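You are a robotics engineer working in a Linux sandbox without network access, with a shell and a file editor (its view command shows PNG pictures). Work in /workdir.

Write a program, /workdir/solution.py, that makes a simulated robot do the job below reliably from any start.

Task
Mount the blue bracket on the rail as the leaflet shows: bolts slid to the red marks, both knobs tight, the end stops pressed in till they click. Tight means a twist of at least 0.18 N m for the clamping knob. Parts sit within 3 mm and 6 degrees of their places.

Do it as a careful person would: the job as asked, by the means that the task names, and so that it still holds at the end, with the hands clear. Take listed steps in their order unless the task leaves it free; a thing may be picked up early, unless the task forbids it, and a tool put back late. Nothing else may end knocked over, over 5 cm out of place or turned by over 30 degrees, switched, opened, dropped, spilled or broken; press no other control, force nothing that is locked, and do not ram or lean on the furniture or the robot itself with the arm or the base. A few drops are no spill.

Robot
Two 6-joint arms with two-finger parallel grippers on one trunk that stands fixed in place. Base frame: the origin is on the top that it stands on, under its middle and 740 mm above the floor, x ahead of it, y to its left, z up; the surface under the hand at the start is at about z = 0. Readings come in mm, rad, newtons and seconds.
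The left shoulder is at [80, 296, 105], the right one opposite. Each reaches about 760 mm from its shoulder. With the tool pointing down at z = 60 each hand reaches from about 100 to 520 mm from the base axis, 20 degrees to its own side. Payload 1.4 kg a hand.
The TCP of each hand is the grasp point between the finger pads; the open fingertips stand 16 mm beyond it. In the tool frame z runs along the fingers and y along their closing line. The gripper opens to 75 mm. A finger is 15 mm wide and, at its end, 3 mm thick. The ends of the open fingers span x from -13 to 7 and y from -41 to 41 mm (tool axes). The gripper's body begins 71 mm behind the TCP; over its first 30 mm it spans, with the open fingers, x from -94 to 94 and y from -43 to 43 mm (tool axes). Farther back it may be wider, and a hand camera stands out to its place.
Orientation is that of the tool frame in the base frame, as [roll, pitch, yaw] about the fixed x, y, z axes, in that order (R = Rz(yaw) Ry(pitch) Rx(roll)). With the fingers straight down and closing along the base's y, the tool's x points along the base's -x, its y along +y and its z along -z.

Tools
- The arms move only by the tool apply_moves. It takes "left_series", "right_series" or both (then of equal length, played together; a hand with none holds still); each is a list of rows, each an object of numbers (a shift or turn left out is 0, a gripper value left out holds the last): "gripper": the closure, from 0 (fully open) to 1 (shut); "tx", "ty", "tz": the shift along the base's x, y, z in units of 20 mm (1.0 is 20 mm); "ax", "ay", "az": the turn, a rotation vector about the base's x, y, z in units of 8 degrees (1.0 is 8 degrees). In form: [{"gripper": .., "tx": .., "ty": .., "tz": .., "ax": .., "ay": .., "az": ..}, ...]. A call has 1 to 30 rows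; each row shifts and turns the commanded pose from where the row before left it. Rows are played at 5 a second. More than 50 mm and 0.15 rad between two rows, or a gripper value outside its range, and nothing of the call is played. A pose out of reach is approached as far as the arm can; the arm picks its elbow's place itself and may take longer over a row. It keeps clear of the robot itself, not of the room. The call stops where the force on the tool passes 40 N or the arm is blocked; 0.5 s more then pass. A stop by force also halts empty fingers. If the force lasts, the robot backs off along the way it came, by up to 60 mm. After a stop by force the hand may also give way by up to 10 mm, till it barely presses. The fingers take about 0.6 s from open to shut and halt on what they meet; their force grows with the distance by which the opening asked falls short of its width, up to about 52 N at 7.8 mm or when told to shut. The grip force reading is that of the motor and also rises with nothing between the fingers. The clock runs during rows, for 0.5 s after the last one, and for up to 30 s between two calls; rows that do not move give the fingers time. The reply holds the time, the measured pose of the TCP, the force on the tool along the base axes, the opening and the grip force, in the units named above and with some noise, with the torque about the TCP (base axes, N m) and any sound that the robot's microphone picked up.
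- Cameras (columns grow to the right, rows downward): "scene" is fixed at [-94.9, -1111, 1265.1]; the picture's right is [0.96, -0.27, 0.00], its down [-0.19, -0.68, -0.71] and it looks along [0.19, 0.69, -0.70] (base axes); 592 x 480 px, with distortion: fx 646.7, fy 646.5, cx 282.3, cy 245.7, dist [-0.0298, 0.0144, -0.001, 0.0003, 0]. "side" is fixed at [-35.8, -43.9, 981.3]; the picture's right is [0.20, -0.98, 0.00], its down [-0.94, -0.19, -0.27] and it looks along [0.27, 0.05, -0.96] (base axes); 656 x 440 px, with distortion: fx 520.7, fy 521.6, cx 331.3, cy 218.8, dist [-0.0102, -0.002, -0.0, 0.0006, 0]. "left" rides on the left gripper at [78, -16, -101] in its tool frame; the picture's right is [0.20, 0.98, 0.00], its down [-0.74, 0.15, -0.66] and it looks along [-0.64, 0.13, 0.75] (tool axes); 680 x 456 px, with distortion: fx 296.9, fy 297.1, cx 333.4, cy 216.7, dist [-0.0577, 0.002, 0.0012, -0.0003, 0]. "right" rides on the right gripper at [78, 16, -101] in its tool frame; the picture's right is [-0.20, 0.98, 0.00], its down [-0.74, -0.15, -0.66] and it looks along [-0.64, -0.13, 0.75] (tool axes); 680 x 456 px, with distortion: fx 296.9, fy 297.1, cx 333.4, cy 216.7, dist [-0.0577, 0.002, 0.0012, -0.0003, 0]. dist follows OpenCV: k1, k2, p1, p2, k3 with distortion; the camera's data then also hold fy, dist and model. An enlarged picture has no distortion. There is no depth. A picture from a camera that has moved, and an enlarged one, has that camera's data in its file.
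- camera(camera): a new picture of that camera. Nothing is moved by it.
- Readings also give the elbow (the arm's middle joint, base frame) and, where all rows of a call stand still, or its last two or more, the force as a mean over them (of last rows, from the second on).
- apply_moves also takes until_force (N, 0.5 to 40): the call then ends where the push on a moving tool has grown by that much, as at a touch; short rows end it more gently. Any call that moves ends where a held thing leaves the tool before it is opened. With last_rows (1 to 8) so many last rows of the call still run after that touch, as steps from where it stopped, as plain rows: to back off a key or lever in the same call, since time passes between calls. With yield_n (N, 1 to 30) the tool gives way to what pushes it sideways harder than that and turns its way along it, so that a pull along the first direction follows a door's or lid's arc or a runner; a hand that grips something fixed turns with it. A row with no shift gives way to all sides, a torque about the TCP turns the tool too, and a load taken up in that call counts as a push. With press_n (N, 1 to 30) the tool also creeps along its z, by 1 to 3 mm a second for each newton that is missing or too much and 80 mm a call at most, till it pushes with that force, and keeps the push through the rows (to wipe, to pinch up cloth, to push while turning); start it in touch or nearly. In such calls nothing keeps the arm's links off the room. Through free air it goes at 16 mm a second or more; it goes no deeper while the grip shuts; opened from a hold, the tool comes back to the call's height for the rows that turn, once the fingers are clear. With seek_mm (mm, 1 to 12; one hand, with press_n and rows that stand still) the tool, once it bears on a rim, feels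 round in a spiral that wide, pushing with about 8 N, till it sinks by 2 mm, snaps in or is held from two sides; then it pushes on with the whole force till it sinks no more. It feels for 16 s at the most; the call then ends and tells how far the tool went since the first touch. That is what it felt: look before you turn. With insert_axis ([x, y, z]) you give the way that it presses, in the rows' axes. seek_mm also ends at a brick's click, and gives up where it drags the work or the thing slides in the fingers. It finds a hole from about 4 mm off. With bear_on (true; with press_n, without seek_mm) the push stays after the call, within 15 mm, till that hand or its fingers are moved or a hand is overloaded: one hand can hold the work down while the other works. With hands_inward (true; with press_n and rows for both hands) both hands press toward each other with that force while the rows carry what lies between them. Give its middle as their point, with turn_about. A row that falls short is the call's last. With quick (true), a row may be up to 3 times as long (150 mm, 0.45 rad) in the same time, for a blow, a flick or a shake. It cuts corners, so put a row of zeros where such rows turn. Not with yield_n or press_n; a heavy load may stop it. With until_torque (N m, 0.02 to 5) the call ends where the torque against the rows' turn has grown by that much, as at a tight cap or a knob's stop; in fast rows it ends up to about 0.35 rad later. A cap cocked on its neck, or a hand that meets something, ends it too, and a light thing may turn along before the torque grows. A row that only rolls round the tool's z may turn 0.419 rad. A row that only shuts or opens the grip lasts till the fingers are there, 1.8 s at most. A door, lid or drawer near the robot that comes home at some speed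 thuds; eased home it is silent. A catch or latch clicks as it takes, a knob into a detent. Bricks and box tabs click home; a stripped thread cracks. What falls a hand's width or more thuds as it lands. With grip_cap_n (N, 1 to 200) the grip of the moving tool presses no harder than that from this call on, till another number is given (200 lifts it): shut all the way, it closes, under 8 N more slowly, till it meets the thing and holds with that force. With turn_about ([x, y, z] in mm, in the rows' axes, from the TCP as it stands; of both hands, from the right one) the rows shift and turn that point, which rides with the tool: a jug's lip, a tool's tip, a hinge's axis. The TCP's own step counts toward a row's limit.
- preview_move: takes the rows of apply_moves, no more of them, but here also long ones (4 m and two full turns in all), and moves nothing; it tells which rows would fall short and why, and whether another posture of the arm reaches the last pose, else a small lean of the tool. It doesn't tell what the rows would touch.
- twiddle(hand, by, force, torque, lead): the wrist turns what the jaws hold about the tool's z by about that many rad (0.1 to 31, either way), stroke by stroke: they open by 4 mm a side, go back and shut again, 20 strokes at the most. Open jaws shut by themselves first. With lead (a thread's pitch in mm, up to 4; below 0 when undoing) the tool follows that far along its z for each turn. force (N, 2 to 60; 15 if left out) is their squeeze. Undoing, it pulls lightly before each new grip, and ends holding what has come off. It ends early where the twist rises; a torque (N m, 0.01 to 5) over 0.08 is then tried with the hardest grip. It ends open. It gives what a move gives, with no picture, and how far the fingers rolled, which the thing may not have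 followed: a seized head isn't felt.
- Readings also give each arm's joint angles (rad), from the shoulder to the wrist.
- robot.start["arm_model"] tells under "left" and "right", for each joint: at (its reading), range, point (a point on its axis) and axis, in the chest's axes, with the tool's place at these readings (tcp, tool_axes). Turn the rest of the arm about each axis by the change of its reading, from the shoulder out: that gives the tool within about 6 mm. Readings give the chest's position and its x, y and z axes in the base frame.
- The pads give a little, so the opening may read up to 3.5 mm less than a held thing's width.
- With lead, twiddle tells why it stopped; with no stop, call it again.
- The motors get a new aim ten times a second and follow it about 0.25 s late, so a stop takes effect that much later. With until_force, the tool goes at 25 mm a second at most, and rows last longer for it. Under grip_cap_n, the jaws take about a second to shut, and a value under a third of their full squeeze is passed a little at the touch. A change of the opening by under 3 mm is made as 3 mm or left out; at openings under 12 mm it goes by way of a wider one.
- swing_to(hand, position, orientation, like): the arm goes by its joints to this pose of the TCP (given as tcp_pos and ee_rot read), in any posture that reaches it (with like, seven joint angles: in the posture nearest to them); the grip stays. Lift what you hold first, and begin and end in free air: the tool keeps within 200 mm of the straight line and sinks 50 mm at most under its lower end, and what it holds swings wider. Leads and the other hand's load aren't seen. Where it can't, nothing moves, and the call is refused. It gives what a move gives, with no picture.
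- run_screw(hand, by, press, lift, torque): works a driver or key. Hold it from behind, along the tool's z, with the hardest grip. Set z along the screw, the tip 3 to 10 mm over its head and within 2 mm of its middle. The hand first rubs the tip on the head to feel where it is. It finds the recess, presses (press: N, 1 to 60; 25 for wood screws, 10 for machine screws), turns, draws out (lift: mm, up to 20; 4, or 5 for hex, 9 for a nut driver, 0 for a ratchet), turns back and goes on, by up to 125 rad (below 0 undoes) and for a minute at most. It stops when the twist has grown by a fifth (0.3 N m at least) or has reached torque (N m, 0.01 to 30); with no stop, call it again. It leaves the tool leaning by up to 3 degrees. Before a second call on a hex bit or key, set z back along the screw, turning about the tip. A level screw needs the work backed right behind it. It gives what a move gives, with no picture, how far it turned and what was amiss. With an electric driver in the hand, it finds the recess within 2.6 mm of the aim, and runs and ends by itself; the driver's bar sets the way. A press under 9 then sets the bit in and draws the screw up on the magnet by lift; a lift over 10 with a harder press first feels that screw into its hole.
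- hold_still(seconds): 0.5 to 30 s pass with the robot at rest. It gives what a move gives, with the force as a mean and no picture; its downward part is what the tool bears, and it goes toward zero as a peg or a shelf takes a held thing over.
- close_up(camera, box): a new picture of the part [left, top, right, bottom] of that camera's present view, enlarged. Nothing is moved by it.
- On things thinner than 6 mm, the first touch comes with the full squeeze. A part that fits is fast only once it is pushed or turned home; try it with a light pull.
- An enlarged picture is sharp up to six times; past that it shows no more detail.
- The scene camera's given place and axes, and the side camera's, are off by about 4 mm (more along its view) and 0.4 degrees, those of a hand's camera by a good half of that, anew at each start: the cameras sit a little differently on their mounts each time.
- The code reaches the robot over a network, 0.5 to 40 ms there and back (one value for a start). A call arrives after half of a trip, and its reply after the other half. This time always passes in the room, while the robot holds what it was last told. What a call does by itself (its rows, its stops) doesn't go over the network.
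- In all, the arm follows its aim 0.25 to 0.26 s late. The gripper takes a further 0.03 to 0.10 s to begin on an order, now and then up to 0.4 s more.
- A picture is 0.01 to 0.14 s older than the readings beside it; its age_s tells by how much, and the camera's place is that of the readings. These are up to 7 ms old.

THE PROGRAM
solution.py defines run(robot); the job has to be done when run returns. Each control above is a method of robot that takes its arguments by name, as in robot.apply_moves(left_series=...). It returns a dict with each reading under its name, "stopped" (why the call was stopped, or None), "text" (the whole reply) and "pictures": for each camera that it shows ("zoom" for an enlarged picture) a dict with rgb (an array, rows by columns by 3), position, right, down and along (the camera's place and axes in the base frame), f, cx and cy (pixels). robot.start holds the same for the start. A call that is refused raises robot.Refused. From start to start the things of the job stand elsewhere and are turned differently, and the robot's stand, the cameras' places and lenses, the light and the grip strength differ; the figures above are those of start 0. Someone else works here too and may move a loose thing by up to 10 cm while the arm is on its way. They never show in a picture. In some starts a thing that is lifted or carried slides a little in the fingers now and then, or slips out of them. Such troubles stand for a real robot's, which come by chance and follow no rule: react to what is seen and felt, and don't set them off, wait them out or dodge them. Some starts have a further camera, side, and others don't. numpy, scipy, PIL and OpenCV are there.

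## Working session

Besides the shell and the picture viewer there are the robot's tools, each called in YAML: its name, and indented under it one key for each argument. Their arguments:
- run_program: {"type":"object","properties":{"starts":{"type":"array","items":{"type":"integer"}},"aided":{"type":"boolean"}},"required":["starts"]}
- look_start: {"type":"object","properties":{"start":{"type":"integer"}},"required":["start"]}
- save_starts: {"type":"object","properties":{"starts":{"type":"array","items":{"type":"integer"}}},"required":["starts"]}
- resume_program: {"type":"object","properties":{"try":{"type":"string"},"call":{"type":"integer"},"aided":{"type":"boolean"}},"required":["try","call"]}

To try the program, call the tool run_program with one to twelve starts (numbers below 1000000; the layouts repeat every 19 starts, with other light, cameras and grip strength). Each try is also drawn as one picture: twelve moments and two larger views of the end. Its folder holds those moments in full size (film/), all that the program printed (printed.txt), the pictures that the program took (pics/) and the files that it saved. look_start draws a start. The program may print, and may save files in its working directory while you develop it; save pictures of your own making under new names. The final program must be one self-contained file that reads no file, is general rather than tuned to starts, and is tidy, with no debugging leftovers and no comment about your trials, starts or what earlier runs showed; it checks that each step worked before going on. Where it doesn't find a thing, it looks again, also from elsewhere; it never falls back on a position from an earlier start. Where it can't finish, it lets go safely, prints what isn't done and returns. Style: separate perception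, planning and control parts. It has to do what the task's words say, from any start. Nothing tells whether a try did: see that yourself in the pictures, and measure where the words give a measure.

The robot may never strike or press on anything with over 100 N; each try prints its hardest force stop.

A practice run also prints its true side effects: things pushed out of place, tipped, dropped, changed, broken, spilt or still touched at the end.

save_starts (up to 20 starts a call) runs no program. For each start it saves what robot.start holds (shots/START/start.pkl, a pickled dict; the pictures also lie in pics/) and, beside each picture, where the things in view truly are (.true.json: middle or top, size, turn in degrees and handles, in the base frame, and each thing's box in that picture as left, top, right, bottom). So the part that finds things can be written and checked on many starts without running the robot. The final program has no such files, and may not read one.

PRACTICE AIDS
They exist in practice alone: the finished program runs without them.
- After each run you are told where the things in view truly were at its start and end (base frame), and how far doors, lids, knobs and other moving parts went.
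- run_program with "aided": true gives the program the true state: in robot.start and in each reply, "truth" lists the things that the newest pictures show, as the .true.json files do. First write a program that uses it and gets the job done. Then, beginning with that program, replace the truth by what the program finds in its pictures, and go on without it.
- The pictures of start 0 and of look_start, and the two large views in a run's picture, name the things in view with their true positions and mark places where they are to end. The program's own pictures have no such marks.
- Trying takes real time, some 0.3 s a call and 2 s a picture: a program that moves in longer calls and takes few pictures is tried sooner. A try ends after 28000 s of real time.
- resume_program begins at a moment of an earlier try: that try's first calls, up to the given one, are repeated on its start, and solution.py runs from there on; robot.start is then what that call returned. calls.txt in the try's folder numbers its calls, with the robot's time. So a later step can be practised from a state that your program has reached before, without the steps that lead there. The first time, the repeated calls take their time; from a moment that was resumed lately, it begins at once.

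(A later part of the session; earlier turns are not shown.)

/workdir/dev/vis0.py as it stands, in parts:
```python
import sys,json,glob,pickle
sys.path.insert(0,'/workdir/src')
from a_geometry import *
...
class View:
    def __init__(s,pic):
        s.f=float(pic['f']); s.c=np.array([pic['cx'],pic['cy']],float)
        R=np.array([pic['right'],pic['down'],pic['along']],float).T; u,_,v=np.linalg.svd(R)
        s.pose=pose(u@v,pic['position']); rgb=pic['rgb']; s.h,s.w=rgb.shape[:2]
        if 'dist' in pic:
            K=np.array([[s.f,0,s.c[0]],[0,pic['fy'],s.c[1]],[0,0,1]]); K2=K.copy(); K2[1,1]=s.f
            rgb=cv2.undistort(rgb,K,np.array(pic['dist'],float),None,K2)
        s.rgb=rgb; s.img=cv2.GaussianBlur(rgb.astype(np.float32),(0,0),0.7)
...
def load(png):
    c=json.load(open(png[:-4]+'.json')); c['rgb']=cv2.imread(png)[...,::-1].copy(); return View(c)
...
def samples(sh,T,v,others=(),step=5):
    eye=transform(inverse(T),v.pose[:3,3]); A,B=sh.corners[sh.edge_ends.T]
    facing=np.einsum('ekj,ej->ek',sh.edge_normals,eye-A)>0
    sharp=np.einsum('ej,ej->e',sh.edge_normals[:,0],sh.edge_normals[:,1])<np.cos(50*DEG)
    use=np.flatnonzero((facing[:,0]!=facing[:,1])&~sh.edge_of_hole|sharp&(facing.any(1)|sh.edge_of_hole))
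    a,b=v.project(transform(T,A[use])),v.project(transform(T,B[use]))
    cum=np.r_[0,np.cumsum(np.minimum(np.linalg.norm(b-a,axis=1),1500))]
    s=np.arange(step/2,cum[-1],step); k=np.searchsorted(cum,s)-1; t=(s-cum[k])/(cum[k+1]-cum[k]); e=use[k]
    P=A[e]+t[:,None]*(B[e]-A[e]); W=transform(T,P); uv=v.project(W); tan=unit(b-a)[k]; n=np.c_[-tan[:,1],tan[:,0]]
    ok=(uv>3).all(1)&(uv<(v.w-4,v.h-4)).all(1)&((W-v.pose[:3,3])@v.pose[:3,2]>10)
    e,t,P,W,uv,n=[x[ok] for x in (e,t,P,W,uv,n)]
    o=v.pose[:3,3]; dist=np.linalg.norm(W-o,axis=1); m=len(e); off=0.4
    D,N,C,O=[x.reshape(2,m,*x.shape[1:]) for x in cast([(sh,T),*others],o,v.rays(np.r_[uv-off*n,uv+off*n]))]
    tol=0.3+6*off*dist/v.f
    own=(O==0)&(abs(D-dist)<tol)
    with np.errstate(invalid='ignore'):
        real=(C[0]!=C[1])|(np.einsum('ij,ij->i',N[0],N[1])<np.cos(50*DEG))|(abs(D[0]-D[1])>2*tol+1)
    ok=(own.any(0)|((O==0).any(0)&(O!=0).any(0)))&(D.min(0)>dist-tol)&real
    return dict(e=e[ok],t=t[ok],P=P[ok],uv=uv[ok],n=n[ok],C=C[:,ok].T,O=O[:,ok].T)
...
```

```bash
cd /workdir && cp src/a_geometry.py dev/a_geometry.py && sed -i "s#sys.path.insert(0,'/workdir/src')#sys.path.insert(0,'/workdir/dev')#" dev/vis0.py && cat > src/a_geometry.py <<'E'
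"""Mount the blue bracket on the slotted rail as the leaflet shows.

Lengths are in mm, angles in rad, poses are 4x4 matrices in the base frame.
The file has five parts: geometry, perception, planning, control and the job.
"""
import itertools
from dataclasses import dataclass
from functools import lru_cache

import cv2
import numpy as np
from scipy.optimize import least_squares
from scipy.spatial import ConvexHull
from scipy.spatial.transform import Rotation
from scipy.special import expit

# =============================================================================
# GEOMETRY: poses, solids and the shapes of the things
# =============================================================================

X, Y, Z = np.eye(3)
DEG = np.pi / 180
SIDES = (-1, 1)


def length(v):
    return np.linalg.norm(v, axis=-1)


def unit(v):
    return v / np.maximum(length(v), 1e-12)[..., None]


def rotation(vector):
    """The matrix of a rotation vector, or of each in an array of them."""
    vector = np.asarray(vector, float)
    angle = length(vector)[..., None, None]
    K = np.cross(np.eye(3), unit(vector)[..., None, :])
    return np.eye(3) + np.sin(angle) * K + (1 - np.cos(angle)) * K @ K


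def pose(R=np.eye(3), p=np.zeros(3)):
    T = np.zeros(np.broadcast_shapes(np.shape(R)[:-2], np.shape(p)[:-1]) + (4, 4))
    T[..., :3, :3], T[..., :3, 3], T[..., 3, 3] = R, p, 1
    return T


def shift(x=0.0, y=0.0, z=0.0):
    return pose(p=(x, y, z))


def turn(axis, angle, about=np.zeros(3)):
    R = rotation(np.asarray(angle)[..., None] * axis)
    return pose(R, about - R @ about)


def inverse(T):
    R = np.swapaxes(T[..., :3, :3], -1, -2)
    return pose(R, -(R @ T[..., :3, 3:])[..., 0])


def transform(T, points):
    points = np.asarray(points, float)
    origin = T[..., :3, 3] if points.ndim == 1 else T[..., None, :3, 3]
    return points @ np.swapaxes(T[..., :3, :3], -1, -2) + origin


def moved(T, vector):
    return pose(T[..., :3, :3], T[..., :3, 3] + vector)


def nudged(T, twist):
    """T shifted by twist[:3] and turned about its own origin by twist[3:], in outer axes."""
    return pose(rotation(twist[..., 3:]) @ T[:3, :3], T[:3, 3] + twist[..., :3])


def difference(A, B):
    """The twist that nudges B onto A."""
    return np.r_[A[:3, 3] - B[:3, 3], Rotation.from_matrix(A[:3, :3] @ B[:3, :3].T).as_rotvec()]


def heading(v):
    return np.arctan2(v[..., 1], v[..., 0])


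def wrapped(angle, period=2 * np.pi):
    return (angle + period / 2) % period - period / 2


def angle_between(a, b):
    return np.arccos(np.clip((unit(a) * unit(b)).sum(-1), -1, 1))


def angle_about(axis, a, b):
    """The turn about a unit axis that takes direction a nearest to direction b."""
    return np.arctan2(np.cross(a, b) @ axis, (a * b).sum(-1) - (a @ axis) * (b @ axis))


def aligning(a, b):
    """The smallest rotation that takes direction a to direction b."""
    return rotation(unit(np.cross(a, b)) * angle_between(a, b))


def grid(*values):
    return np.array(list(itertools.product(*values)), float)


def rounded_box(x, y, z, radius):
    """A box whose edges are bevelled, as a stand-in for rounded ones."""
    inner = [np.array(sorted(side)) + (radius, -radius) for side in (x, y, z)]
    return np.vstack([grid(*[side if i == k else inner[i] for i, side in enumerate((x, y, z))])
                      for k in range(3)])


def rings(profile, angles):
    """Points at these angles about z, for each (radius, z) of the profile."""
    return np.array([(r * np.cos(a), r * np.sin(a), z) for r, z in profile for a in angles])


def lathe(profile, sides=24):
    grow = 2 / (1 + np.cos(np.pi / sides))
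    return rings([(grow * r, z) for r, z in profile], np.arange(sides) * 2 * np.pi / sides)


def prism(outline, heights):
    return np.array([(x, y, z) for z in heights for x, y in outline], float)


class Solid:
    """A convex solid of one colour: its planes and its edges."""

    def __init__(self, corners, colour=None):
        self.corners, self.colour = np.asarray(corners, float), colour
        hull = ConvexHull(self.corners)
        normals = hull.equations[:, :3]
        face = np.argmax(normals @ normals.T > 1 - 1e-7, axis=1)
        self.planes = hull.equations[np.unique(face)]
        edges = [(*np.delete(hull.simplices[i], k), i, j)
                 for i in range(len(face)) for k, j in enumerate(hull.neighbors[i])
                 if i < j and face[i] != face[j]]
        a, b, i, j = np.array(edges).T
        self.edges = self.corners[np.c_[a, b]]
        self.edge_normals = normals[np.c_[i, j]]

    def span(self, origin, rays):
        """Where unit rays from one point enter and leave the solid, and its normals there."""
        slope = rays @ self.planes[:, :3].T
        slope[slope == 0] = 1e-12
        t = -(self.planes[:, :3] @ origin + self.planes[:, 3]) / slope
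        t_in, t_out = np.where(slope < 0, t, -np.inf), np.where(slope > 0, t, np.inf)
        return t_in.max(1), t_out.min(1), self.planes[t_in.argmax(1), :3], self.planes[t_out.argmin(1), :3]


class Shape:
    """A rigid thing: a union of convex solids less some convex holes."""

    def __init__(self, solids, holes=()):
        self.solids, self.holes = list(solids), list(holes)
        both = self.solids + self.holes
        self.edges = np.vstack([s.edges for s in both])
        self.edge_normals = np.vstack([s.edge_normals for s in both])
        self.edge_of_hole = np.concatenate([np.full(len(s.edges), s in self.holes) for s in both])
        self.corners = np.vstack([s.corners for s in self.solids])
        self.low, self.high = self.corners.min(0), self.corners.max(0)
        self.centre = (self.low + self.high) / 2
        self.radius = length(self.corners - self.centre).max()

    def cast(self, origin, rays):
        """For unit rays from one point: distance, surface normal and colour of the first hit."""
        n = len(rays)
        depth, normal, colour = np.full(n, np.inf), np.zeros((n, 3)), np.zeros(n, int)
        to_centre = self.centre - origin
        near = np.flatnonzero(to_centre @ to_centre - (rays @ to_centre) ** 2 < self.radius ** 2)
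        if not len(near):
            return depth, normal, colour
        holes = [hole.span(origin, rays[near]) for hole in self.holes]
        for solid in self.solids:
            t_in, t_out, facing, _ = solid.span(origin, rays[near])
            for hole_in, hole_out, _, hole_normal in holes:
                inside = (hole_in <= t_in) & (t_in < hole_out)
                t_in = np.where(inside, hole_out, t_in)
                facing = np.where(inside[:, None], -hole_normal, facing)
            hit = (t_in < t_out) & (t_in > 0) & (t_in < depth[near])
            where = near[hit]
            depth[where], normal[where], colour[where] = t_in[hit], facing[hit], solid.colour
        return depth, normal, colour

    def distance(self, points):
        """A lower bound of the points' distances from the shape; negative inside."""
        return np.min([(points @ s.planes[:, :3].T + s.planes[:, 3]).max(1) for s in self.solids], 0)
E
cat > src/b_shapes.py <<'E'


UNKNOWN, DARK, METAL, BLUE, RED, GOLD, BROWN, WOOD = range(8)

# The rail's frame: origin under the middle of its base, x along the slot, the stripe towards -y.
SLOT_END, SLOT_FLOOR, SLOT_ROOF, RAIL_TOP = 90.0, 41.4, 49.75, 54.0
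MARK, STOP_PLACE, LANDING = 38.0, 78.0, 104.0
BOARD_TOP, STAND_TOP = 12.0, 21.0
BOLT_HEAD, BOLT_LENGTH, PLATE, WASHER_HEIGHT, KNOB_HEIGHT, TAB = 7.0, 32.0, 4.5, 4.0, 24.0, 7.0
FULL_OPENING = 75.0


def make_rail():
    solids = [Solid(rounded_box((-124.8, 124.8), (-42.2, 42.2), (0, 14.3), 1.6), DARK),
              Solid(grid((-110, 110), (-39, -28.8), (13, 14.35)), GOLD)]
    solids += [Solid(grid((s * SLOT_END, s * 115.7), (-22.3, 22.3), (13, SLOT_FLOOR)), DARK) for s in SIDES]
    solids += [Solid(grid((-SLOT_END, SLOT_END), (-22.4, 22.4), (13, SLOT_FLOOR)), METAL)]
    for s in SIDES:
        lip = [(e * x, s * y) for e in SIDES for x, y in ((SLOT_END, 22.4), (SLOT_END, 7.5), (86, 5.5))]
        solids += [Solid(grid((-SLOT_END, SLOT_END), (s * 14.3, s * 22.4), (SLOT_FLOOR - 1, 50)), METAL),
                   Solid(prism(lip, (SLOT_ROOF, RAIL_TOP)), METAL)]
    solids += [Solid(grid((s * MARK - 2, s * MARK + 2), (-22.45, -7.5), (53, RAIL_TOP + 0.05)), RED) for s in SIDES]
    return Shape(solids)


def make_bolt():
    return Shape([Solid(grid((-6.45, 6.45), (-11.9, 11.9), (0, BOLT_HEAD - 0.3)), METAL),
                  Solid(lathe([(5, BOLT_HEAD - 1), (5, BOLT_LENGTH - 2), (3.6, BOLT_LENGTH)]), METAL)])


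def make_bracket():
    wall = [(s * x, y, z) for s in SIDES for x, z in ((58, 0), (58, 8), (18, 46)) for y in (26.5, 31.6)]
    corner = rings([(3.7, 0)], np.linspace(0, np.pi / 2, 4))[:, :2] + (5.3, 2.2)
    hole = np.vstack([corner * signs for signs in grid(SIDES, SIDES)])
    return Shape([Solid(grid((-58, 58), (-20, 31.6), (0, PLATE)), BLUE), Solid(wall, BLUE)],
                 [Solid(prism(hole + (s * MARK, 0), (-0.01, PLATE + 0.01))) for s in SIDES])


def make_washer():
    return Shape([Solid(lathe([(12, 0), (12, WASHER_HEIGHT)], 32), GOLD)],
                 [Solid(lathe([(5.2, -0.01), (5.2, WASHER_HEIGHT + 0.01)]))])


def make_knob():
    """A hub under a star of twelve lobes, which is made of two hexagons."""
    lobes = grid(np.arange(6) * 60 * DEG, (-0.03, 0.03)).sum(1)
    profile = [(9.6, 8.5), (16, 11.7), (16, KNOB_HEIGHT - 0.3)]
    return Shape([Solid(lathe([(9.6, 0), (9.6, 9.5)]), DARK)]
                 + [Solid(rings(profile, lobes + phase * DEG), DARK) for phase in (15, 45)],
                 [Solid(lathe([(5.35, -0.01), (5.35, KNOB_HEIGHT)]))])


def make_stop():
    """The origin is under the block, where it bears on the rail; the tab hangs below."""
    tab = np.vstack([grid((-6, 6), (-5.1, 5.1), (1, -4.8)), grid((-6, 6), (-3.9, 3.9), (-TAB,))])
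    return Shape([Solid(tab, RED), Solid(rounded_box((-7, 7), (-16, 16), (0, 15), 0.95), RED)])


def make_board(half_length, half_width):
    return Shape([Solid(grid((-half_length, half_length), (-half_width, half_width), (0, BOARD_TOP)), BROWN)])


def make_leaflet():
    """The leaning sheet with its stand; x runs along its lower edge, y away from its face."""
    return Shape([Solid([(x, y, z) for x in (-210, 210) for y, z in ((0, 0), (153, 265), (193, 0))], METAL)])


def make_leaflet_foot():
    """How the leaflet's lower edge looks: paper with bare wood before and beside it."""
    return Shape([Solid(grid((-240, 240), (-30, 40), (-1, 0)), WOOD),
                  Solid([(x, y, z) for x in (-210, 210) for y, z in ((0, 0), (25, 43), (27, 0))], METAL)])


def make_post():
    pole = np.vstack([lathe([(22, 0)], 12) + end for end in ((0, 0, 60), (-150, 0, 520))])
    return Shape([Solid(lathe([(46, 0), (46, 36)], 12), METAL), Solid(lathe([(32, 0), (32, 78)], 12), DARK),
                  Solid(pole, DARK)])


# A finger in the tool frame, cut by cut: z, its span in x, its inner and outer face in y.
FINGER_CUTS = np.array([
    (16, -2.8, 1.2, 0, 1.6), (14.5, -7.8, 5.2, 0, 2.6), (-2.3, -21.5, 4.4, 0, 5.8),
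    (-20, -36, 6.4, 1.1, 9), (-35, -48, 7.5, 1.9, 15), (-48, -62.5, 7.1, 2.6, 20.4),
    (-57, -92, 6, 3, 25), (-70, -92, 6, 2.5, 22)])
FINGERTIP = 16.0


@lru_cache(maxsize=32)
def make_fingers(opening, first=0, last=len(FINGER_CUTS) - 1):
    solids = []
    for s in SIDES:
        cuts = [grid((x0, x1), s * (opening / 2 + np.array([y0, y1])), (z,))
                for z, x0, x1, y0, y1 in FINGER_CUTS[first:last + 1]]
        solids += [Solid(np.vstack(pair), DARK) for pair in zip(cuts, cuts[1:])]
    return Shape(solids)


PALM = Shape([Solid(grid((-94, 12), (-48, 48), (-62, -95)), DARK)])


@dataclass(eq=False)
class Kind:
    name: str
    shape: Shape
    colour: int
    folds: int = 1             # how many turns about z leave it the same
    rests: tuple = ((X, 0),)   # the ways it lies on a flat top, as an axis and degrees of tilt
    heights: tuple = (0.0,)    # of what it may lie on
    count: int = 1

    def alike(self):
        """The turns that leave it the same."""
        return turn(Z, np.arange(self.folds) * 2 * np.pi / self.folds)

    def resting(self, rest, yaw, place):
        """Its pose when it lies in that way with its middle over a point of a top."""
        T = turn(Z, yaw) @ turn(rest[0], rest[1] * DEG)
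        centre, lowest = transform(T, self.shape.centre), transform(T, self.shape.corners)[:, 2].min()
        return moved(T, np.asarray(place) - (centre[0], centre[1], lowest))


LEVELS = (0.0, BOARD_TOP)
RAIL = Kind("rail", make_rail(), DARK)
BOLT = Kind("bolt", make_bolt(), METAL, 2, ((X, 0), (Y, 93.7), (X, 106.7)), LEVELS, 2)
BRACKET = Kind("bracket", make_bracket(), BLUE, 1, ((X, 0), (X, -90), (X, 134.7)), LEVELS)
WASHER = Kind("washer", make_washer(), GOLD, 24, ((X, 0),), LEVELS + (STAND_TOP,), 2)
KNOB = Kind("knob", make_knob(), DARK, 12, ((X, 0), (X, 90), (X, 64), (X, 180)), LEVELS, 2)
STOP = Kind("end stop", make_stop(), RED, 2, ((X, 0), (Y, 90), (X, 90), (X, 31), (X, 180)), LEVELS, 2)
PARTS = (BOLT, BRACKET, WASHER, KNOB, STOP)
BOARDS = (Kind("bolt board", make_board(100, 60), BROWN, 2), Kind("bracket board", make_board(105, 65), BROWN, 2))
LEAFLET = Kind("leaflet", make_leaflet(), METAL)
LEAFLET_FOOT = Kind("leaflet's foot", make_leaflet_foot(), METAL)
POST = Kind("post", make_post(), DARK)
STANDS = {WASHER: Kind("washer stand", Shape([Solid(lathe([(8, -9), (8, 0), (3, 3)], 8), BROWN)]), BROWN),
          STOP: Kind("stop holder", Shape([Solid(grid((-8, 8), (-13, 13), (-8, 0)), BROWN)]), BROWN)}


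@dataclass(eq=False)
class Thing:
    kind: Kind
    pose: np.ndarray
    end: int = 0   # for a part on the rail: which of the two it is, or 1 for the bracket

    @property
    def body(self):
        return self.kind.shape, self.pose

    @property
    def centre(self):
        return transform(self.pose, self.kind.shape.centre)
E
cat > src/c_perception.py <<'E'


# =============================================================================
# PERCEPTION: colours, coarse search and exact fits of known shapes in pictures
# =============================================================================

CREASE = np.cos(50 * DEG)


def chroma(image):
    """Warmth runs from blue over grey to wood; hue from gold over wood and brown to red."""
    red, green, blue = np.moveaxis(np.log(image + np.float32(8)), -1, 0)
    return red - blue, red - 2 * green + blue


def wood_chroma(picture):
    """The table's warmth and hue, from a picture whose upper half shows mostly the table."""
    warmth, hue = chroma(picture["rgb"][:len(picture["rgb"]) // 2])
    wooden = warmth > 0.7 * np.percentile(warmth, 75)
    return float(np.median(warmth[wooden])), float(np.median(hue[wooden]))


def colour_evidence(image, wood):
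    """For each colour, how likely each pixel is to show it."""
    warmth, hue = chroma(image)
    hue, level = hue - wood[1], image.max(2)
    maps = np.full((WOOD + 1, *level.shape), 0.5, np.float32)
    maps[RED] = expit((hue - 0.45) / 0.05) * expit((warmth - 0.2) / 0.05)
    maps[GOLD] = expit((-hue - 0.25) / 0.04) * expit((warmth - 0.2) / 0.05)
    maps[BLUE] = expit((-warmth - 0.25) / 0.05)
    grey = expit((0.55 * wood[0] - warmth) / 0.04) * (1 - maps[BLUE])
    maps[DARK] = grey * (0.4 + 0.6 * expit((110 - level) / 12))
    maps[METAL] = grey * expit((level - 75) / 10)
    wooden = np.clip(1 - grey - maps[RED] - maps[GOLD] - maps[BLUE], 0, 1)
    maps[BROWN] = wooden * expit((hue - 0.09) / 0.025)
    maps[WOOD] = wooden
    return maps


def stated_pose(picture):
    axes = np.array([picture["right"], picture["down"], picture["along"]], float).T
    return pose(Rotation.from_matrix(axes).as_matrix(), picture["position"])


def sample(image, pixels, outside=None):
    pixels = pixels.astype(np.float32)
    border = cv2.BORDER_REPLICATE if outside is None else cv2.BORDER_CONSTANT
    return cv2.remap(image, pixels[..., 0], pixels[..., 1], cv2.INTER_LINEAR, borderMode=border,
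                     borderValue=outside or 0)


class Lens:
    """A camera's place and its projection."""

    def __init__(self, picture, camera_pose):
        self.pose, self.focal = camera_pose, float(picture["f"])
        self.middle = np.array([picture["cx"], picture["cy"]], float)
        self.size = np.array(picture["rgb"].shape[1::-1])

    @property
    def eye(self):
        return self.pose[:3, 3]

    def project(self, points):
        local = transform(inverse(self.pose), points)
        return local[..., :2] / np.maximum(local[..., 2:], 1) * self.focal + self.middle

    def rays(self, pixels):
        return unit(np.c_[(pixels - self.middle) / self.focal, np.ones(len(pixels))]) @ self.pose[:3, :3].T

    def on_level(self, pixels, height):
        rays = self.rays(pixels)
        return self.eye + rays * ((height - self.eye[2]) / np.minimum(rays[:, 2:], -1e-3))

    def shows(self, points, margin=4):
        pixels = self.project(points)
        ahead = (points - self.eye) @ self.pose[:3, 2] > 10
        return ahead & (pixels > margin).all(-1) & (pixels < self.size - margin).all(-1)


class View(Lens):
    """A picture without distortion, with its colours and the bodies of the hand that took it."""

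    def __init__(self, picture, camera_pose, wood, hand):
        super().__init__(picture, camera_pose)
        rgb, self.hand = np.ascontiguousarray(picture["rgb"]), hand
        if picture.get("dist") is not None:
            old, new = (np.array([[self.focal, 0, self.middle[0]], [0, fy, self.middle[1]], [0, 0, 1]])
                        for fy in (picture.get("fy", self.focal), self.focal))
            rgb = cv2.undistort(rgb, old, np.array(picture["dist"], float), None, new)
        self.image = cv2.GaussianBlur(rgb.astype(np.float32), (0, 0), 0.7)
        self.colours = colour_evidence(self.image, wood)

    def silhouette(self, bodies):
        """The colour that these bodies give each pixel; later solids cover earlier ones."""
        canvas = np.zeros(self.size[::-1], np.uint8)
        for shape, T in bodies:
            for solid in shape.solids:
                corners = transform(T, solid.corners)
                if ((corners - self.eye) @ self.pose[:3, 2]).max() > 1:
                    paint(canvas, self.project(corners), solid.colour)
        return canvas

    def hidden(self, others, margin=2):
        covered = self.silhouette([*others, *self.hand]) > 0
        return cv2.dilate(covered.astype(np.uint8), np.ones((2 * margin + 1,) * 2)) > 0


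def paint(canvas, pixels, value):
    hull = cv2.convexHull(np.int32(np.clip(pixels, -30000, 30000) * 16))
    cv2.fillConvexPoly(canvas, hull, int(value), shift=4)


def cast(bodies, eye, rays):
    """The first hit of each ray: distance, normal, colour and the number of the body."""
    n = len(rays)
    depth, normal, colour, owner = np.full(n, np.inf), np.zeros((n, 3)), np.zeros(n, int), np.full(n, -1)
    for k, (shape, T) in enumerate(bodies):
        d, facing, c = shape.cast(transform(inverse(T), eye), rays @ T[:3, :3])
        first = d < depth
        depth[first], normal[first], colour[first], owner[first] = d[first], facing[first] @ T[:3, :3].T, c[first], k
    return depth, normal, colour, owner


class Outline:
    """Points on the visible edges of a shape, and the picture's edges within reach of each."""

    def __init__(self, shape, T, view, others, reach, spacing=4):
        self.view = view
        points, across = self.spread(shape, T, spacing)
        placed = transform(T, points)
        pixels, distance = view.project(placed), length(placed - view.eye)
        beside = view.rays(np.r_[pixels - 0.4 * across, pixels + 0.4 * across])
        depth, normal, colour, owner = (a.reshape(2, len(points), *a.shape[1:])
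                                        for a in cast([(shape, T), *others, *view.hand], view.eye, beside))
        slack, own = 0.3 + 2.4 * distance / view.focal, owner == 0
        on_shape = (own & (abs(depth - distance) < slack)).any(0) | (own[0] != own[1])
        depth = np.minimum(depth, 1e6)
        marked = ((colour[0] != colour[1]) | ((normal[0] * normal[1]).sum(1) < CREASE)
                  | (abs(depth[0] - depth[1]) > 2 * slack + 1))
        use = on_shape & marked & (depth.min(0) > distance - slack)
        self.points, self.pixels, self.across = points[use], pixels[use], across[use]
        self.offsets, self.weights = np.zeros((2, 0, 1))
        if use.any():
            self.match(np.where(own | (colour[0] == colour[1]), colour, UNKNOWN)[:, use], reach)

    def spread(self, shape, T, spacing):
        """Evenly spaced points on contours and creases, and the direction across each in the picture."""
        eye = transform(inverse(T), self.view.eye)
        facing = np.einsum("ekj,ej->ek", shape.edge_normals, eye - shape.edges[:, 0]) > 0
        crease = (shape.edge_normals[:, 0] * shape.edge_normals[:, 1]).sum(1) < CREASE
        contour = (facing[:, 0] != facing[:, 1]) & ~shape.edge_of_hole
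        edges = shape.edges[contour | crease & (facing.any(1) | shape.edge_of_hole)]
        ends = self.view.project(transform(T, edges))
        run = ends[:, 1] - ends[:, 0]
        total = np.r_[0, np.cumsum(np.minimum(length(run), 1200))]
        at = np.arange(spacing / 2, total[-1], spacing)
        k = np.searchsorted(total, at) - 1
        share = (at - total[k]) / (total[k + 1] - total[k])
        points = edges[k, 0] + share[:, None] * (edges[k, 1] - edges[k, 0])
        shown = self.view.shows(transform(T, points))
        return points[shown], (unit(run[k])[:, ::-1] * (-1, 1))[shown]

    def match(self, colours, reach):
        """Weigh the edges across each point by their contrast and by the colours on their sides."""
        steps = np.arange(-reach - 2, reach + 3)
        line = self.pixels[:, None] + steps[:, None] * self.across[:, None]
        along = 1.5 * self.across[:, None, ::-1] * (1, -1)
        profile = sum(sample(self.view.image, line + k * along) for k in (-1, 0, 1)) / 3
        slope = length(profile[:, 2:] - profile[:, :-2]) / 2
        before, here, after = slope[:, :-2], slope[:, 1:-1], slope[:, 2:]
        peak = (here >= before) & (here > after)
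        self.offsets = steps[2:-2] + peak * 0.5 * (before - after) / np.minimum(before - 2 * here + after, -1e-6)
        contrast = (here / (length(profile[:, 2:-2]) + 60)) ** 2
        column, row = np.moveaxis(np.clip(np.rint(line), 0, self.view.size - 1).astype(int), -1, 0)
        evidence = self.view.colours[colours[..., None], row, column]
        rise = evidence[..., 4:] - evidence[..., :-4]
        fitting = np.where((colours[0] == colours[1])[:, None], 0.7, np.clip(0.45 + rise[1] - rise[0], 0.1, 1))
        self.weights = peak * fitting * contrast / (contrast + 0.05 ** 2)

    def pull(self, T, pivot, blur):
        """Per point: how far the nearby edges lie, how well they show, and its motion per twist."""
        placed, view = transform(T, self.points), self.view
        gaps = self.offsets - ((view.project(placed) - self.pixels) * self.across).sum(1)[:, None]
        near = self.weights * np.exp(-0.5 * (gaps / blur) ** 2)
        total = near.sum(1)
        local = transform(inverse(view.pose), placed)
        gain = np.c_[self.across, -(self.across * local[:, :2]).sum(1) / local[:, 2]] * view.focal / local[:, 2:]
        gain = gain @ view.pose[:3, :3].T
        return ((near * gaps).sum(1) / np.maximum(total, 1e-9), total / (total + 0.15) * np.sqrt(near.max(1)),
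                np.c_[gain, np.cross(placed - pivot, gain)])


@dataclass
class Sighting:
    pose: np.ndarray
    support: float        # the share of its outline that lies on edges of the picture
    strain: float         # how far it is from where it was expected, in squared spreads
    colouring: float = 0  # how much better its colour fits inside it than around it

    @property
    def score(self):
        return self.support + 0.4 * self.colouring - 0.005 * min(self.strain, 16)


def fit(shape, T, views, others, spread, frame=None, reaches=(12, 6, 3)):
    """Move a shape from T until its edges lie on the pictures' edges.

    The six spreads say how far it may be off, along and about the axes of the frame.
    """
    start = frame = pose(p=transform(T, shape.centre)) if frame is None else frame
    in_frame, axes = inverse(frame) @ T, np.kron(np.eye(2), frame[:3, :3])
    stiffness = axes @ np.diag(np.asarray(spread, float) ** -2) @ axes.T
    for reach in reaches:
        outlines = [Outline(shape, frame @ in_frame, view, others, reach) for view in views]
        if sum(len(outline.points) for outline in outlines) < 12:
            return Sighting(T, 0.0, 0.0)
        for blur in np.array([0.5, 0.5, 0.4, 0.4, 0.3, 0.3]) * reach:
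            gap, weight, motion = map(np.concatenate,
                                      zip(*[o.pull(frame @ in_frame, frame[:3, 3], blur) for o in outlines]))
            weighted = motion.T * weight / (6 * blur ** 2)
            frame = nudged(frame, np.linalg.solve(weighted @ motion + stiffness,
                                                  weighted @ gap + stiffness @ difference(start, frame)))
    off = difference(start, frame)
    return Sighting(frame @ in_frame, float(weight.mean()), float(off @ stiffness @ off))


def colouring(kind, T, view, hidden):
    """The evidence for a thing's colours inside its silhouette, less that just around it."""
    painted = view.silhouette([(kind.shape, T)])
    band = max(3, int(3 * view.focal / length(T[:3, 3] - view.eye)))
    around = cv2.dilate(painted, np.ones((2 * band + 1,) * 2)) > 0
    inside, around = (painted > 0) & ~hidden, around & (painted == 0) & ~hidden
    if inside.sum() < 20:
        return 0.0
    own = view.colours[(painted[inside], *np.nonzero(inside))].mean()
    return float(own - (view.colours[kind.colour][around].mean() if around.any() else 0))


def coarse_poses(kind, views, hidden, seed, radius, rests):
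    """Match silhouettes of all rests and yaws on a level plane; the best come first.

    The seed is a point of the top that the thing lies on, within the radius of its middle.
    """
    shape, eye = kind.shape, views[0].eye
    step, level = shape.radius / 30, seed[2] + (shape.centre[2] - shape.low[2])
    half, reach = 45, int(radius / step) + 1
    ticks = np.arange(-half - reach, half + reach + 1) * step
    plane = np.dstack([*np.meshgrid(ticks + seed[0], ticks + seed[1]), np.full((len(ticks),) * 2, level)])
    pixels = [view.project(plane) for view in views]
    seen = sum(sample((~h).astype(np.float32), p, 0) for h, p in zip(hidden, pixels))
    maps = {colour: sum(sample((view.colours[colour] - 0.4) * ~h, p, 0) for view, h, p in zip(views, hidden, pixels))
            / np.maximum(seen, 1) for colour in {solid.colour for solid in shape.solids}}
    found = []
    for rest in rests:
        span = 2 * np.pi / (kind.folds if rest[1] % 180 == 0 else 1)
        for yaw in np.arange(0, span - 1e-6, min(10 * DEG, 7 / shape.radius)):
            T, template = kind.resting(rest, yaw, seed), np.zeros((2 * half + 1,) * 2, np.uint8)
            for solid in shape.solids:
                rays = transform(T, solid.corners) - eye
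                shadow = eye + rays * (level - eye[2]) / np.minimum(rays[:, 2:], -1)
                paint(template, (shadow - seed)[:, :2] / step + half, solid.colour)
            match = sum(cv2.matchTemplate(evidence, np.float32(template == colour), cv2.TM_CCORR)
                        for colour, evidence in maps.items())
            _, best, _, at = cv2.minMaxLoc(match)
            if best > 0:
                found.append((best, moved(T, np.r_[(np.array(at) - reach) * step, 0])))
    return [T for _, T in sorted(found, key=lambda pair: -pair[0])]


def pose_gap(kind, A, B):
    """How far the corners of a thing are apart between two poses, its symmetry aside."""
    corners = kind.shape.corners
    return length(transform(A @ kind.alike(), corners) - transform(B, corners)).max(1).min()


def locate(kind, views, others, seeds, radius, spread, rests=None, tries=6):
    """The best sighting of a thing that lies in any of its ways near one of the seeds."""
    hidden = [view.hidden(others) for view in views]
    best = Sighting(np.eye(4), 0.0, 0.0)
    for seed in seeds:
        tried = []
        for T in coarse_poses(kind, views, hidden, seed, radius, rests or kind.rests):
            if len(tried) < tries and all(pose_gap(kind, T, B) > kind.shape.radius / 8 for B in tried):
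                tried.append(T)
                best = max(best, sight(kind, T, views, others, spread, hidden=hidden[0]), key=lambda s: s.score)
    return best


def sight(kind, T, views, others, spread, frame=None, reach=2.5, hidden=None):
    """Fit a thing whose edges lie within a reach (in mm) of those at T, and judge the fit."""
    view = views[0]
    pixels = max(5, reach * view.focal / length(transform(T, kind.shape.centre) - view.eye))
    reaches = np.rint(np.geomspace(pixels, 3, 2 + int(np.log2(pixels / 3)))).astype(int)
    found = fit(kind.shape, T, views, others, spread, frame, reaches)
    found.colouring = colouring(kind, found.pose, view, view.hidden(others) if hidden is None else hidden)
    return found


def patches(kind, view, hidden, level, least=0.1):
    """The places on a level plane of patches that have a thing's colour and about its size."""
    mask = ((view.colours[kind.colour] > 0.5) & ~hidden).astype(np.uint8)
    mask = cv2.morphologyEx(mask, cv2.MORPH_CLOSE, np.ones((3, 3)))
    _, _, stats, middles = cv2.connectedComponentsWithStats(mask)
    if len(stats) < 2:
        return np.zeros((0, 3))
    places = view.on_level(middles[1:], level)
    depth = (places - view.eye) @ view.pose[:3, 2]
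    full = np.prod(np.sort(kind.shape.high - kind.shape.low)[1:])
    share = stats[1:, cv2.CC_STAT_AREA] * (depth / view.focal) ** 2 / full
    order = np.argsort(abs(np.log(share / 0.7)))
    return places[order][((share > least) & (share < 3))[order]]
E
```

```text
(no output)
```

```bash
cd /workdir && python - <<'E'
import pickle,numpy as np
log=pickle.load(open('runs/011_start8/log.pkl','rb')); e=[e for e in log if e['kind']=='zoom'][0]; print(e['box'],e['r'])
s=pickle.load(open('shots/8/start.pkl','rb')); print({k:v for k,v in s['pictures']['left'].items() if k!='rgb'}); print([k for k in s])
print([e for e in log if e['kind']=='move'][0]['r']['text'])
E
cat > src/d_planning.py <<'E'


# =============================================================================
# PLANNING: kinematics, clearance, viewpoints, paths, grasps and transfers
# =============================================================================

DOWN = turn(Y, np.pi)          # the tool pointing down, its camera towards the robot
PAD = np.array([-1.5, 0, 0])   # the middle of the fingertips in the tool's x
JOINT_MARGIN = 0.07
RAISE = 40.0                   # how far the hand comes down to a thing and goes up from it
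SPARE_OPENING = 12.0


class Chain:
    """An arm's kinematics: a turning base, three parallel joints, then wrist yaw and roll."""

    def __init__(self, start, side):
        model = start["arm_model"][side]
        used = [k for k, axis in enumerate(model["axis"]) if any(axis)]
        chest = pose(np.array(start["chest axes"], float).T, start["chest position"])
        self.at, self.limits = np.array(model["at"])[used], np.array(model["range"])[used]
        self.points = transform(chest, np.array(model["point"])[used])
        self.axes = unit(np.array(model["axis"])[used] @ chest[:3, :3].T)
        self.home = chest @ pose(Rotation.from_matrix(np.array(model["tool_axes"]).T).as_matrix(), model["tcp"])
        self.wrist = self.points[5] + self.axes[5] * ((self.points[4] - self.points[5]) @ self.axes[5])

    def forward(self, q, joints=6):
        """The tool's pose; for fewer joints, the motion that these give to the rest of the arm."""
        T = np.eye(4)
        for k in range(joints):
            T = T @ turn(self.axes[k], q[..., k] - self.at[k], self.points[k])
        return T @ self.home if joints == 6 else T

    def inverse(self, T):
        """The joint angles with the elbow up; NaN where the pose is too far."""
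        (up, pitch, _, _, yaw, roll), (base, shoulder, elbow, hinge, _, _) = self.axes, self.points
        motion = T @ inverse(self.home)
        swing = angle_about(up, self.wrist - base, transform(motion, self.wrist) - base)
        motion = turn(up, -swing, base) @ motion
        R = motion[..., :3, :3]
        aside = (np.arcsin(np.clip(R @ roll @ pitch, -1, 1)) - np.arcsin(roll @ pitch)) * np.sign(
            np.cross(yaw, roll) @ pitch)
        dip = angle_about(pitch, roll, R @ roll)
        rolled = angle_about(roll, pitch, (turn(yaw, -aside) @ turn(pitch, -dip))[..., :3, :3] @ R @ pitch)
        span = transform(motion, self.wrist) - transform(turn(pitch, dip), self.wrist - hinge) - shoulder
        upper, fore = elbow - shoulder, hinge - elbow
        cosine = (length(span) ** 2 - upper @ upper - fore @ fore) / (2 * length(upper) * length(fore))
        bend = np.arccos(np.where(abs(cosine) < 1, cosine, np.nan)) - angle_about(pitch, upper, fore)
        lean = angle_about(pitch, upper + transform(turn(pitch, bend), fore), span)
        return wrapped(self.at + np.stack([swing, lean, bend, dip - lean - bend, aside, rolled], -1))


def finger_points():
    """Points over the surface of the finger on the +y side, densest at the tip."""
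    points = []
    for z in (16, 14.5, 11, 7, 3, -2.3, -8, -14, -20, -28, -35, -42, -48, -57, -70):
        x0, x1, y0, y1 = (np.interp(-z, -FINGER_CUTS[:, 0], FINGER_CUTS[:, k]) for k in range(1, 5))
        points.append(grid(np.linspace(x0, x1, 2 + int((x1 - x0) / (6 + (16 - z) / 5))), (y0, y1), (z,)))
    return np.vstack(points)


FINGER_POINTS = finger_points()
HAND_BALLS = np.vstack([
    grid(np.linspace(-88, 2, 6), (-37, 0, 37), (-79,), (8,)),
    [(-44, 0, -110, 34), (-44, 0, -140, 34), (-44, 0, -170, 48), (10, 0, -122, 12), (45, 0, -118, 18)]])


def room(points, radii, bodies, far=30.0):
    """The least gap between a set of balls and the table or any of the bodies."""
    gaps = np.minimum(points[..., 2], far + radii)
    for shape, T in bodies:
        corners = transform(T, shape.corners)
        near = points[..., 2] < corners[:, 2].max() + far + radii
        local = transform(inverse(T), points[near])
        reach = far + np.broadcast_to(radii, near.shape)[near, None]
        inside = ((local > shape.low - reach) & (local < shape.high + reach)).all(1)
        near[near] = inside
        gaps[near] = np.minimum(gaps[near], shape.distance(local[inside]))
    return (gaps - radii).min(-1)


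class ArmModel:
    """What the planner knows of an arm. Its joint angles are true ones: readings plus offsets."""

    def __init__(self, chain, mount):
        self.chain, self.mount, self.offsets = chain, mount, np.zeros(6)

    @property
    def base(self):
        return self.chain.points[0] * (1, 1, 0)

    def leeway(self, q):
        """How far the joints are from their ends; negative or NaN when out of reach."""
        low, high = self.chain.limits.T + self.offsets
        return np.minimum(np.minimum(q - low, high - q).min(-1), q[..., 2] - 0.3) - JOINT_MARGIN

    def clearance(self, q, opening, bodies, floor=None, load=None):
        """The least gap between the arm and the bodies; the fingertips may come close to the floor."""
        tool = self.chain.forward(q)
        half = np.broadcast_to(opening, q.shape[:-1])[..., None, None] / 2
        fingers = np.concatenate([(FINGER_POINTS + half * Y) * (1, s, 1) for s in SIDES], -2)
        allowance = 0.03 * (FINGERTIP - np.tile(FINGER_POINTS[:, 2], 2))
        fingers = transform(tool, fingers)
        if floor is not None:
            tips = allowance < 0.3
            fingers[..., tips, 2] = np.maximum(fingers[..., tips, 2], np.asarray(floor)[..., None] + 5)
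        balls = np.vstack([HAND_BALLS, np.r_[self.mount[:3, 3] - 12 * self.mount[:3, 2], 18]])
        if load is not None:
            balls = np.vstack([balls, np.c_[load, np.zeros(len(load))]])
        forearm = np.linspace(self.chain.points[2], self.chain.points[3], 5)[2:]
        points = [fingers, transform(tool, balls[:, :3]), transform(self.chain.forward(q, 3), forearm)]
        return room(np.concatenate(points, -2), np.r_[allowance, balls[:, 3] + 3, np.full(3, 50)], bodies)

    def effort(self, tools, opening, bodies, floor=None, least=1.0):
        """A cost for each tool pose: high near joint ends and obstacles, infinite where it can't be taken."""
        q = self.chain.inverse(tools)
        leeway, cost = self.leeway(q), np.full(tools.shape[:-2], np.inf)
        ok = leeway > 0
        if ok.any():
            opening, floor = (None if a is None else np.broadcast_to(a, ok.shape)[ok] for a in (opening, floor))
            gap = self.clearance(q[ok], opening, bodies, floor)
            post = self.clearance(q[ok] - self.offsets, opening, [(POST.shape, shift(z=100) @ shift(z=-100))], 50)
            cost[ok] = np.where(gap > least, 8 / (1 + np.maximum(gap, 0)) + 0.1 / (0.05 + leeway[ok]), np.inf)
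        return cost
E
```

```text
[np.float64(235.06506242426582), np.float64(69.04494229448352), np.float64(435.0650624242658), np.float64(203.04494229448352)] {'stopped': None, 'text': '3.31 times; it has an f, cx and cy of its own', '3.31 times; it has an f, cx and cy of its own': '', 'truth': [{'name': 'slotted rail', 'centre': [242.0, 42.0, 27.0], 'size': [250.0, 85.0, 54.0], 'yaw': 176.0, 'tilt': 0, 'foot_top_z': [0.0, 54.0]}, {'name': 'angle bracket', 'centre': [296.0, -122.0, 35.0], 'size': [116.0, 52.0, 46.0], 'yaw': -91.0, 'tilt': 0, 'foot_top_z': [12.0, 58.0]}, {'name': 'short slot bolt', 'centre': [312.0, 478.0, 28.0], 'size': [13.0, 24.0, 32.0], 'yaw': -96.0, 'tilt': 0, 'foot_top_z': [12.0, 44.0]}, {'name': 'gold washer', 'centre': [263.0, 389.0, 23.0], 'size': [25.0, 24.0, 4.0], 'yaw': -70.0, 'tilt': 0, 'foot_top_z': [21.0, 25.0]}, {'name': 'short slot bolt', 'centre': [310.0, 433.0, 28.0], 'size': [13.0, 24.0, 32.0], 'yaw': 7.0, 'tilt': 0, 'foot_top_z': [12.0, 44.0]}, {'name': 'gold washer', 'centre': [287.0, 323.0, 23.0], 'size': [25.0, 24.0, 4.0], 'yaw': -70.0, 'tilt': 0, 'foot_top_z': [21.0, 25.0]}, {'name': 'clamping knob', 'centre': [154.0, -60.0, 12.0], 'size': [32.0, 32.0, 24.0], 'yaw': 53.0, 'tilt': 180, 'foot_top_z': [0.0, 24.0]}, {'name': 'end stop', 'centre': [233.0, -231.0, 24.0], 'size': [14.0, 32.0, 22.0], 'yaw': -91.0, 'tilt': 0, 'foot_top_z': [13.0, 35.0]}, {'name': 'clamping knob', 'centre': [223.0, -155.0, 24.0], 'size': [32.0, 32.0, 24.0], 'yaw': -91.0, 'tilt': 0, 'foot_top_z': [12.0, 36.0]}, {'name': 'end stop', 'centre': [345.0, -232.0, 7.0], 'size': [14.0, 32.0, 22.0], 'yaw': -6.0, 'tilt': 90, 'foot_top_z': [0.0, 14.0]}, {'name': 'short bolt board', 'centre': [295.0, 390.0, 12.0], 'size': [200.0, 120.0, 24.0], 'yaw': -70.0, 'tilt': 0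, 'foot_top_z': [0.0, 24.0]}, {'name': 'bracket board', 'centre': [263.0, -157.0, 10.0], 'size': [210.0, 130.0, 20.0], 'yaw': -91.0, 'tilt': 0, 'foot_top_z': [0.0, 20.0]}, {'name': 'blue cloth', 'centre': [135.0, -582.0, 20.0], 'corners': [[220.0, -542.0, 9.0], [154.0, -443.0, 17.0], [20.0, -597.0, 11.0], [43.0, -705.0, 2.0]], 'top_z': 60.0, 'own_corners': [[141.0, -462.0, 1.0], [179.0, -574.0, 3.0], [58.0, -640.0, 1.0], [79.0, -515.0, 1.0]], 'lies_open': 0.29}, {'name': 'rail leaflet', 'centre': [531.0, 122.0, 133.0], 'size': [420.0, 193.0, 265.0], 'yaw': -88.0, 'tilt': 0, 'foot_top_z': [0.0, 265.0]}], 'pics': {'zoom': {'position': array([239.6, 510.4, 194.3]), 'right': array([ 0.3886,  0.9213, -0.0123]), 'down': array([ 0.7013, -0.2871,  0.6525]), 'along': array([ 0.5976, -0.2623, -0.7576]), 'f': 983.0, 'cx': 334.4, 'cy': 500.6, 'age_s': 0.038}}}
{'position': array([319.2, 277.9, 218. ]), 'right': array([-0.2072,  0.9782, -0.0119]), 'down': array([0.7388, 0.1645, 0.6536]), 'along': array([ 0.6413,  0.1266, -0.7568]), 'f': 296.9, 'cx': 333.4, 'cy': 216.7, 'fy': 297.1, 'dist': array([-0.0577,  0.002 ,  0.0012, -0.0003,  0.    ]), 'model': 'radial', 'age_s': 0.025}
['stopped', 'text', 'clock', 'left_tcp_pos', 'left_ee_rot', 'left_wrist_force', 'left_ft_torque', 'left_width', 'left_grip_force', 'left_joint angles', 'left_elbow', 'right_tcp_pos', 'right_ee_rot', 'right_wrist_force', 'right_ft_torque', 'right_width', 'right_grip_force', 'right_joint angles', 'right_elbow', 'chest position', 'chest axes', 'pictures', 'arm_model']
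clock: 2.4
left_tcp_pos: [313.5, 478.1, 115.8]
left_ee_rot: [-3.126, -0.003, 2.548]
left_wrist_force: [3.4, 1.4, 1.6]
left_ft_torque: [-0.04, 0.0, 0.03]
left_width: 74.9
left_grip_force: 0.1
left_joint angles: [-0.489, 0.229, 0.0, 1.607, 1.321, 1.567, -1.082]
left_elbow: [130.0, 337.1, 362.1]
right_tcp_pos: [398.4, -293.5, 124.7]
right_ee_rot: [3.129, -0.01, 3.14]
right_wrist_force: [-0.7, 0.4, 0.7]
right_ft_torque: [0.01, 0.0, 0.01]
right_width: 74.9
right_grip_force: 0.0
right_joint angles: [0.012, 0.443, 0.0, 1.285, 1.424, 1.559, 0.014]
right_elbow: [192.9, -298.0, 343.0]
left joints allow a turn about the tool's z of: [0.873, -3.316]
chest position: [-0.0, -0.1, 104.9]
chest axes: [[1.0, 0.0, 0.0], [0.0, 1.0, 0.0], [0.0, 0.0, 1.0]]
```

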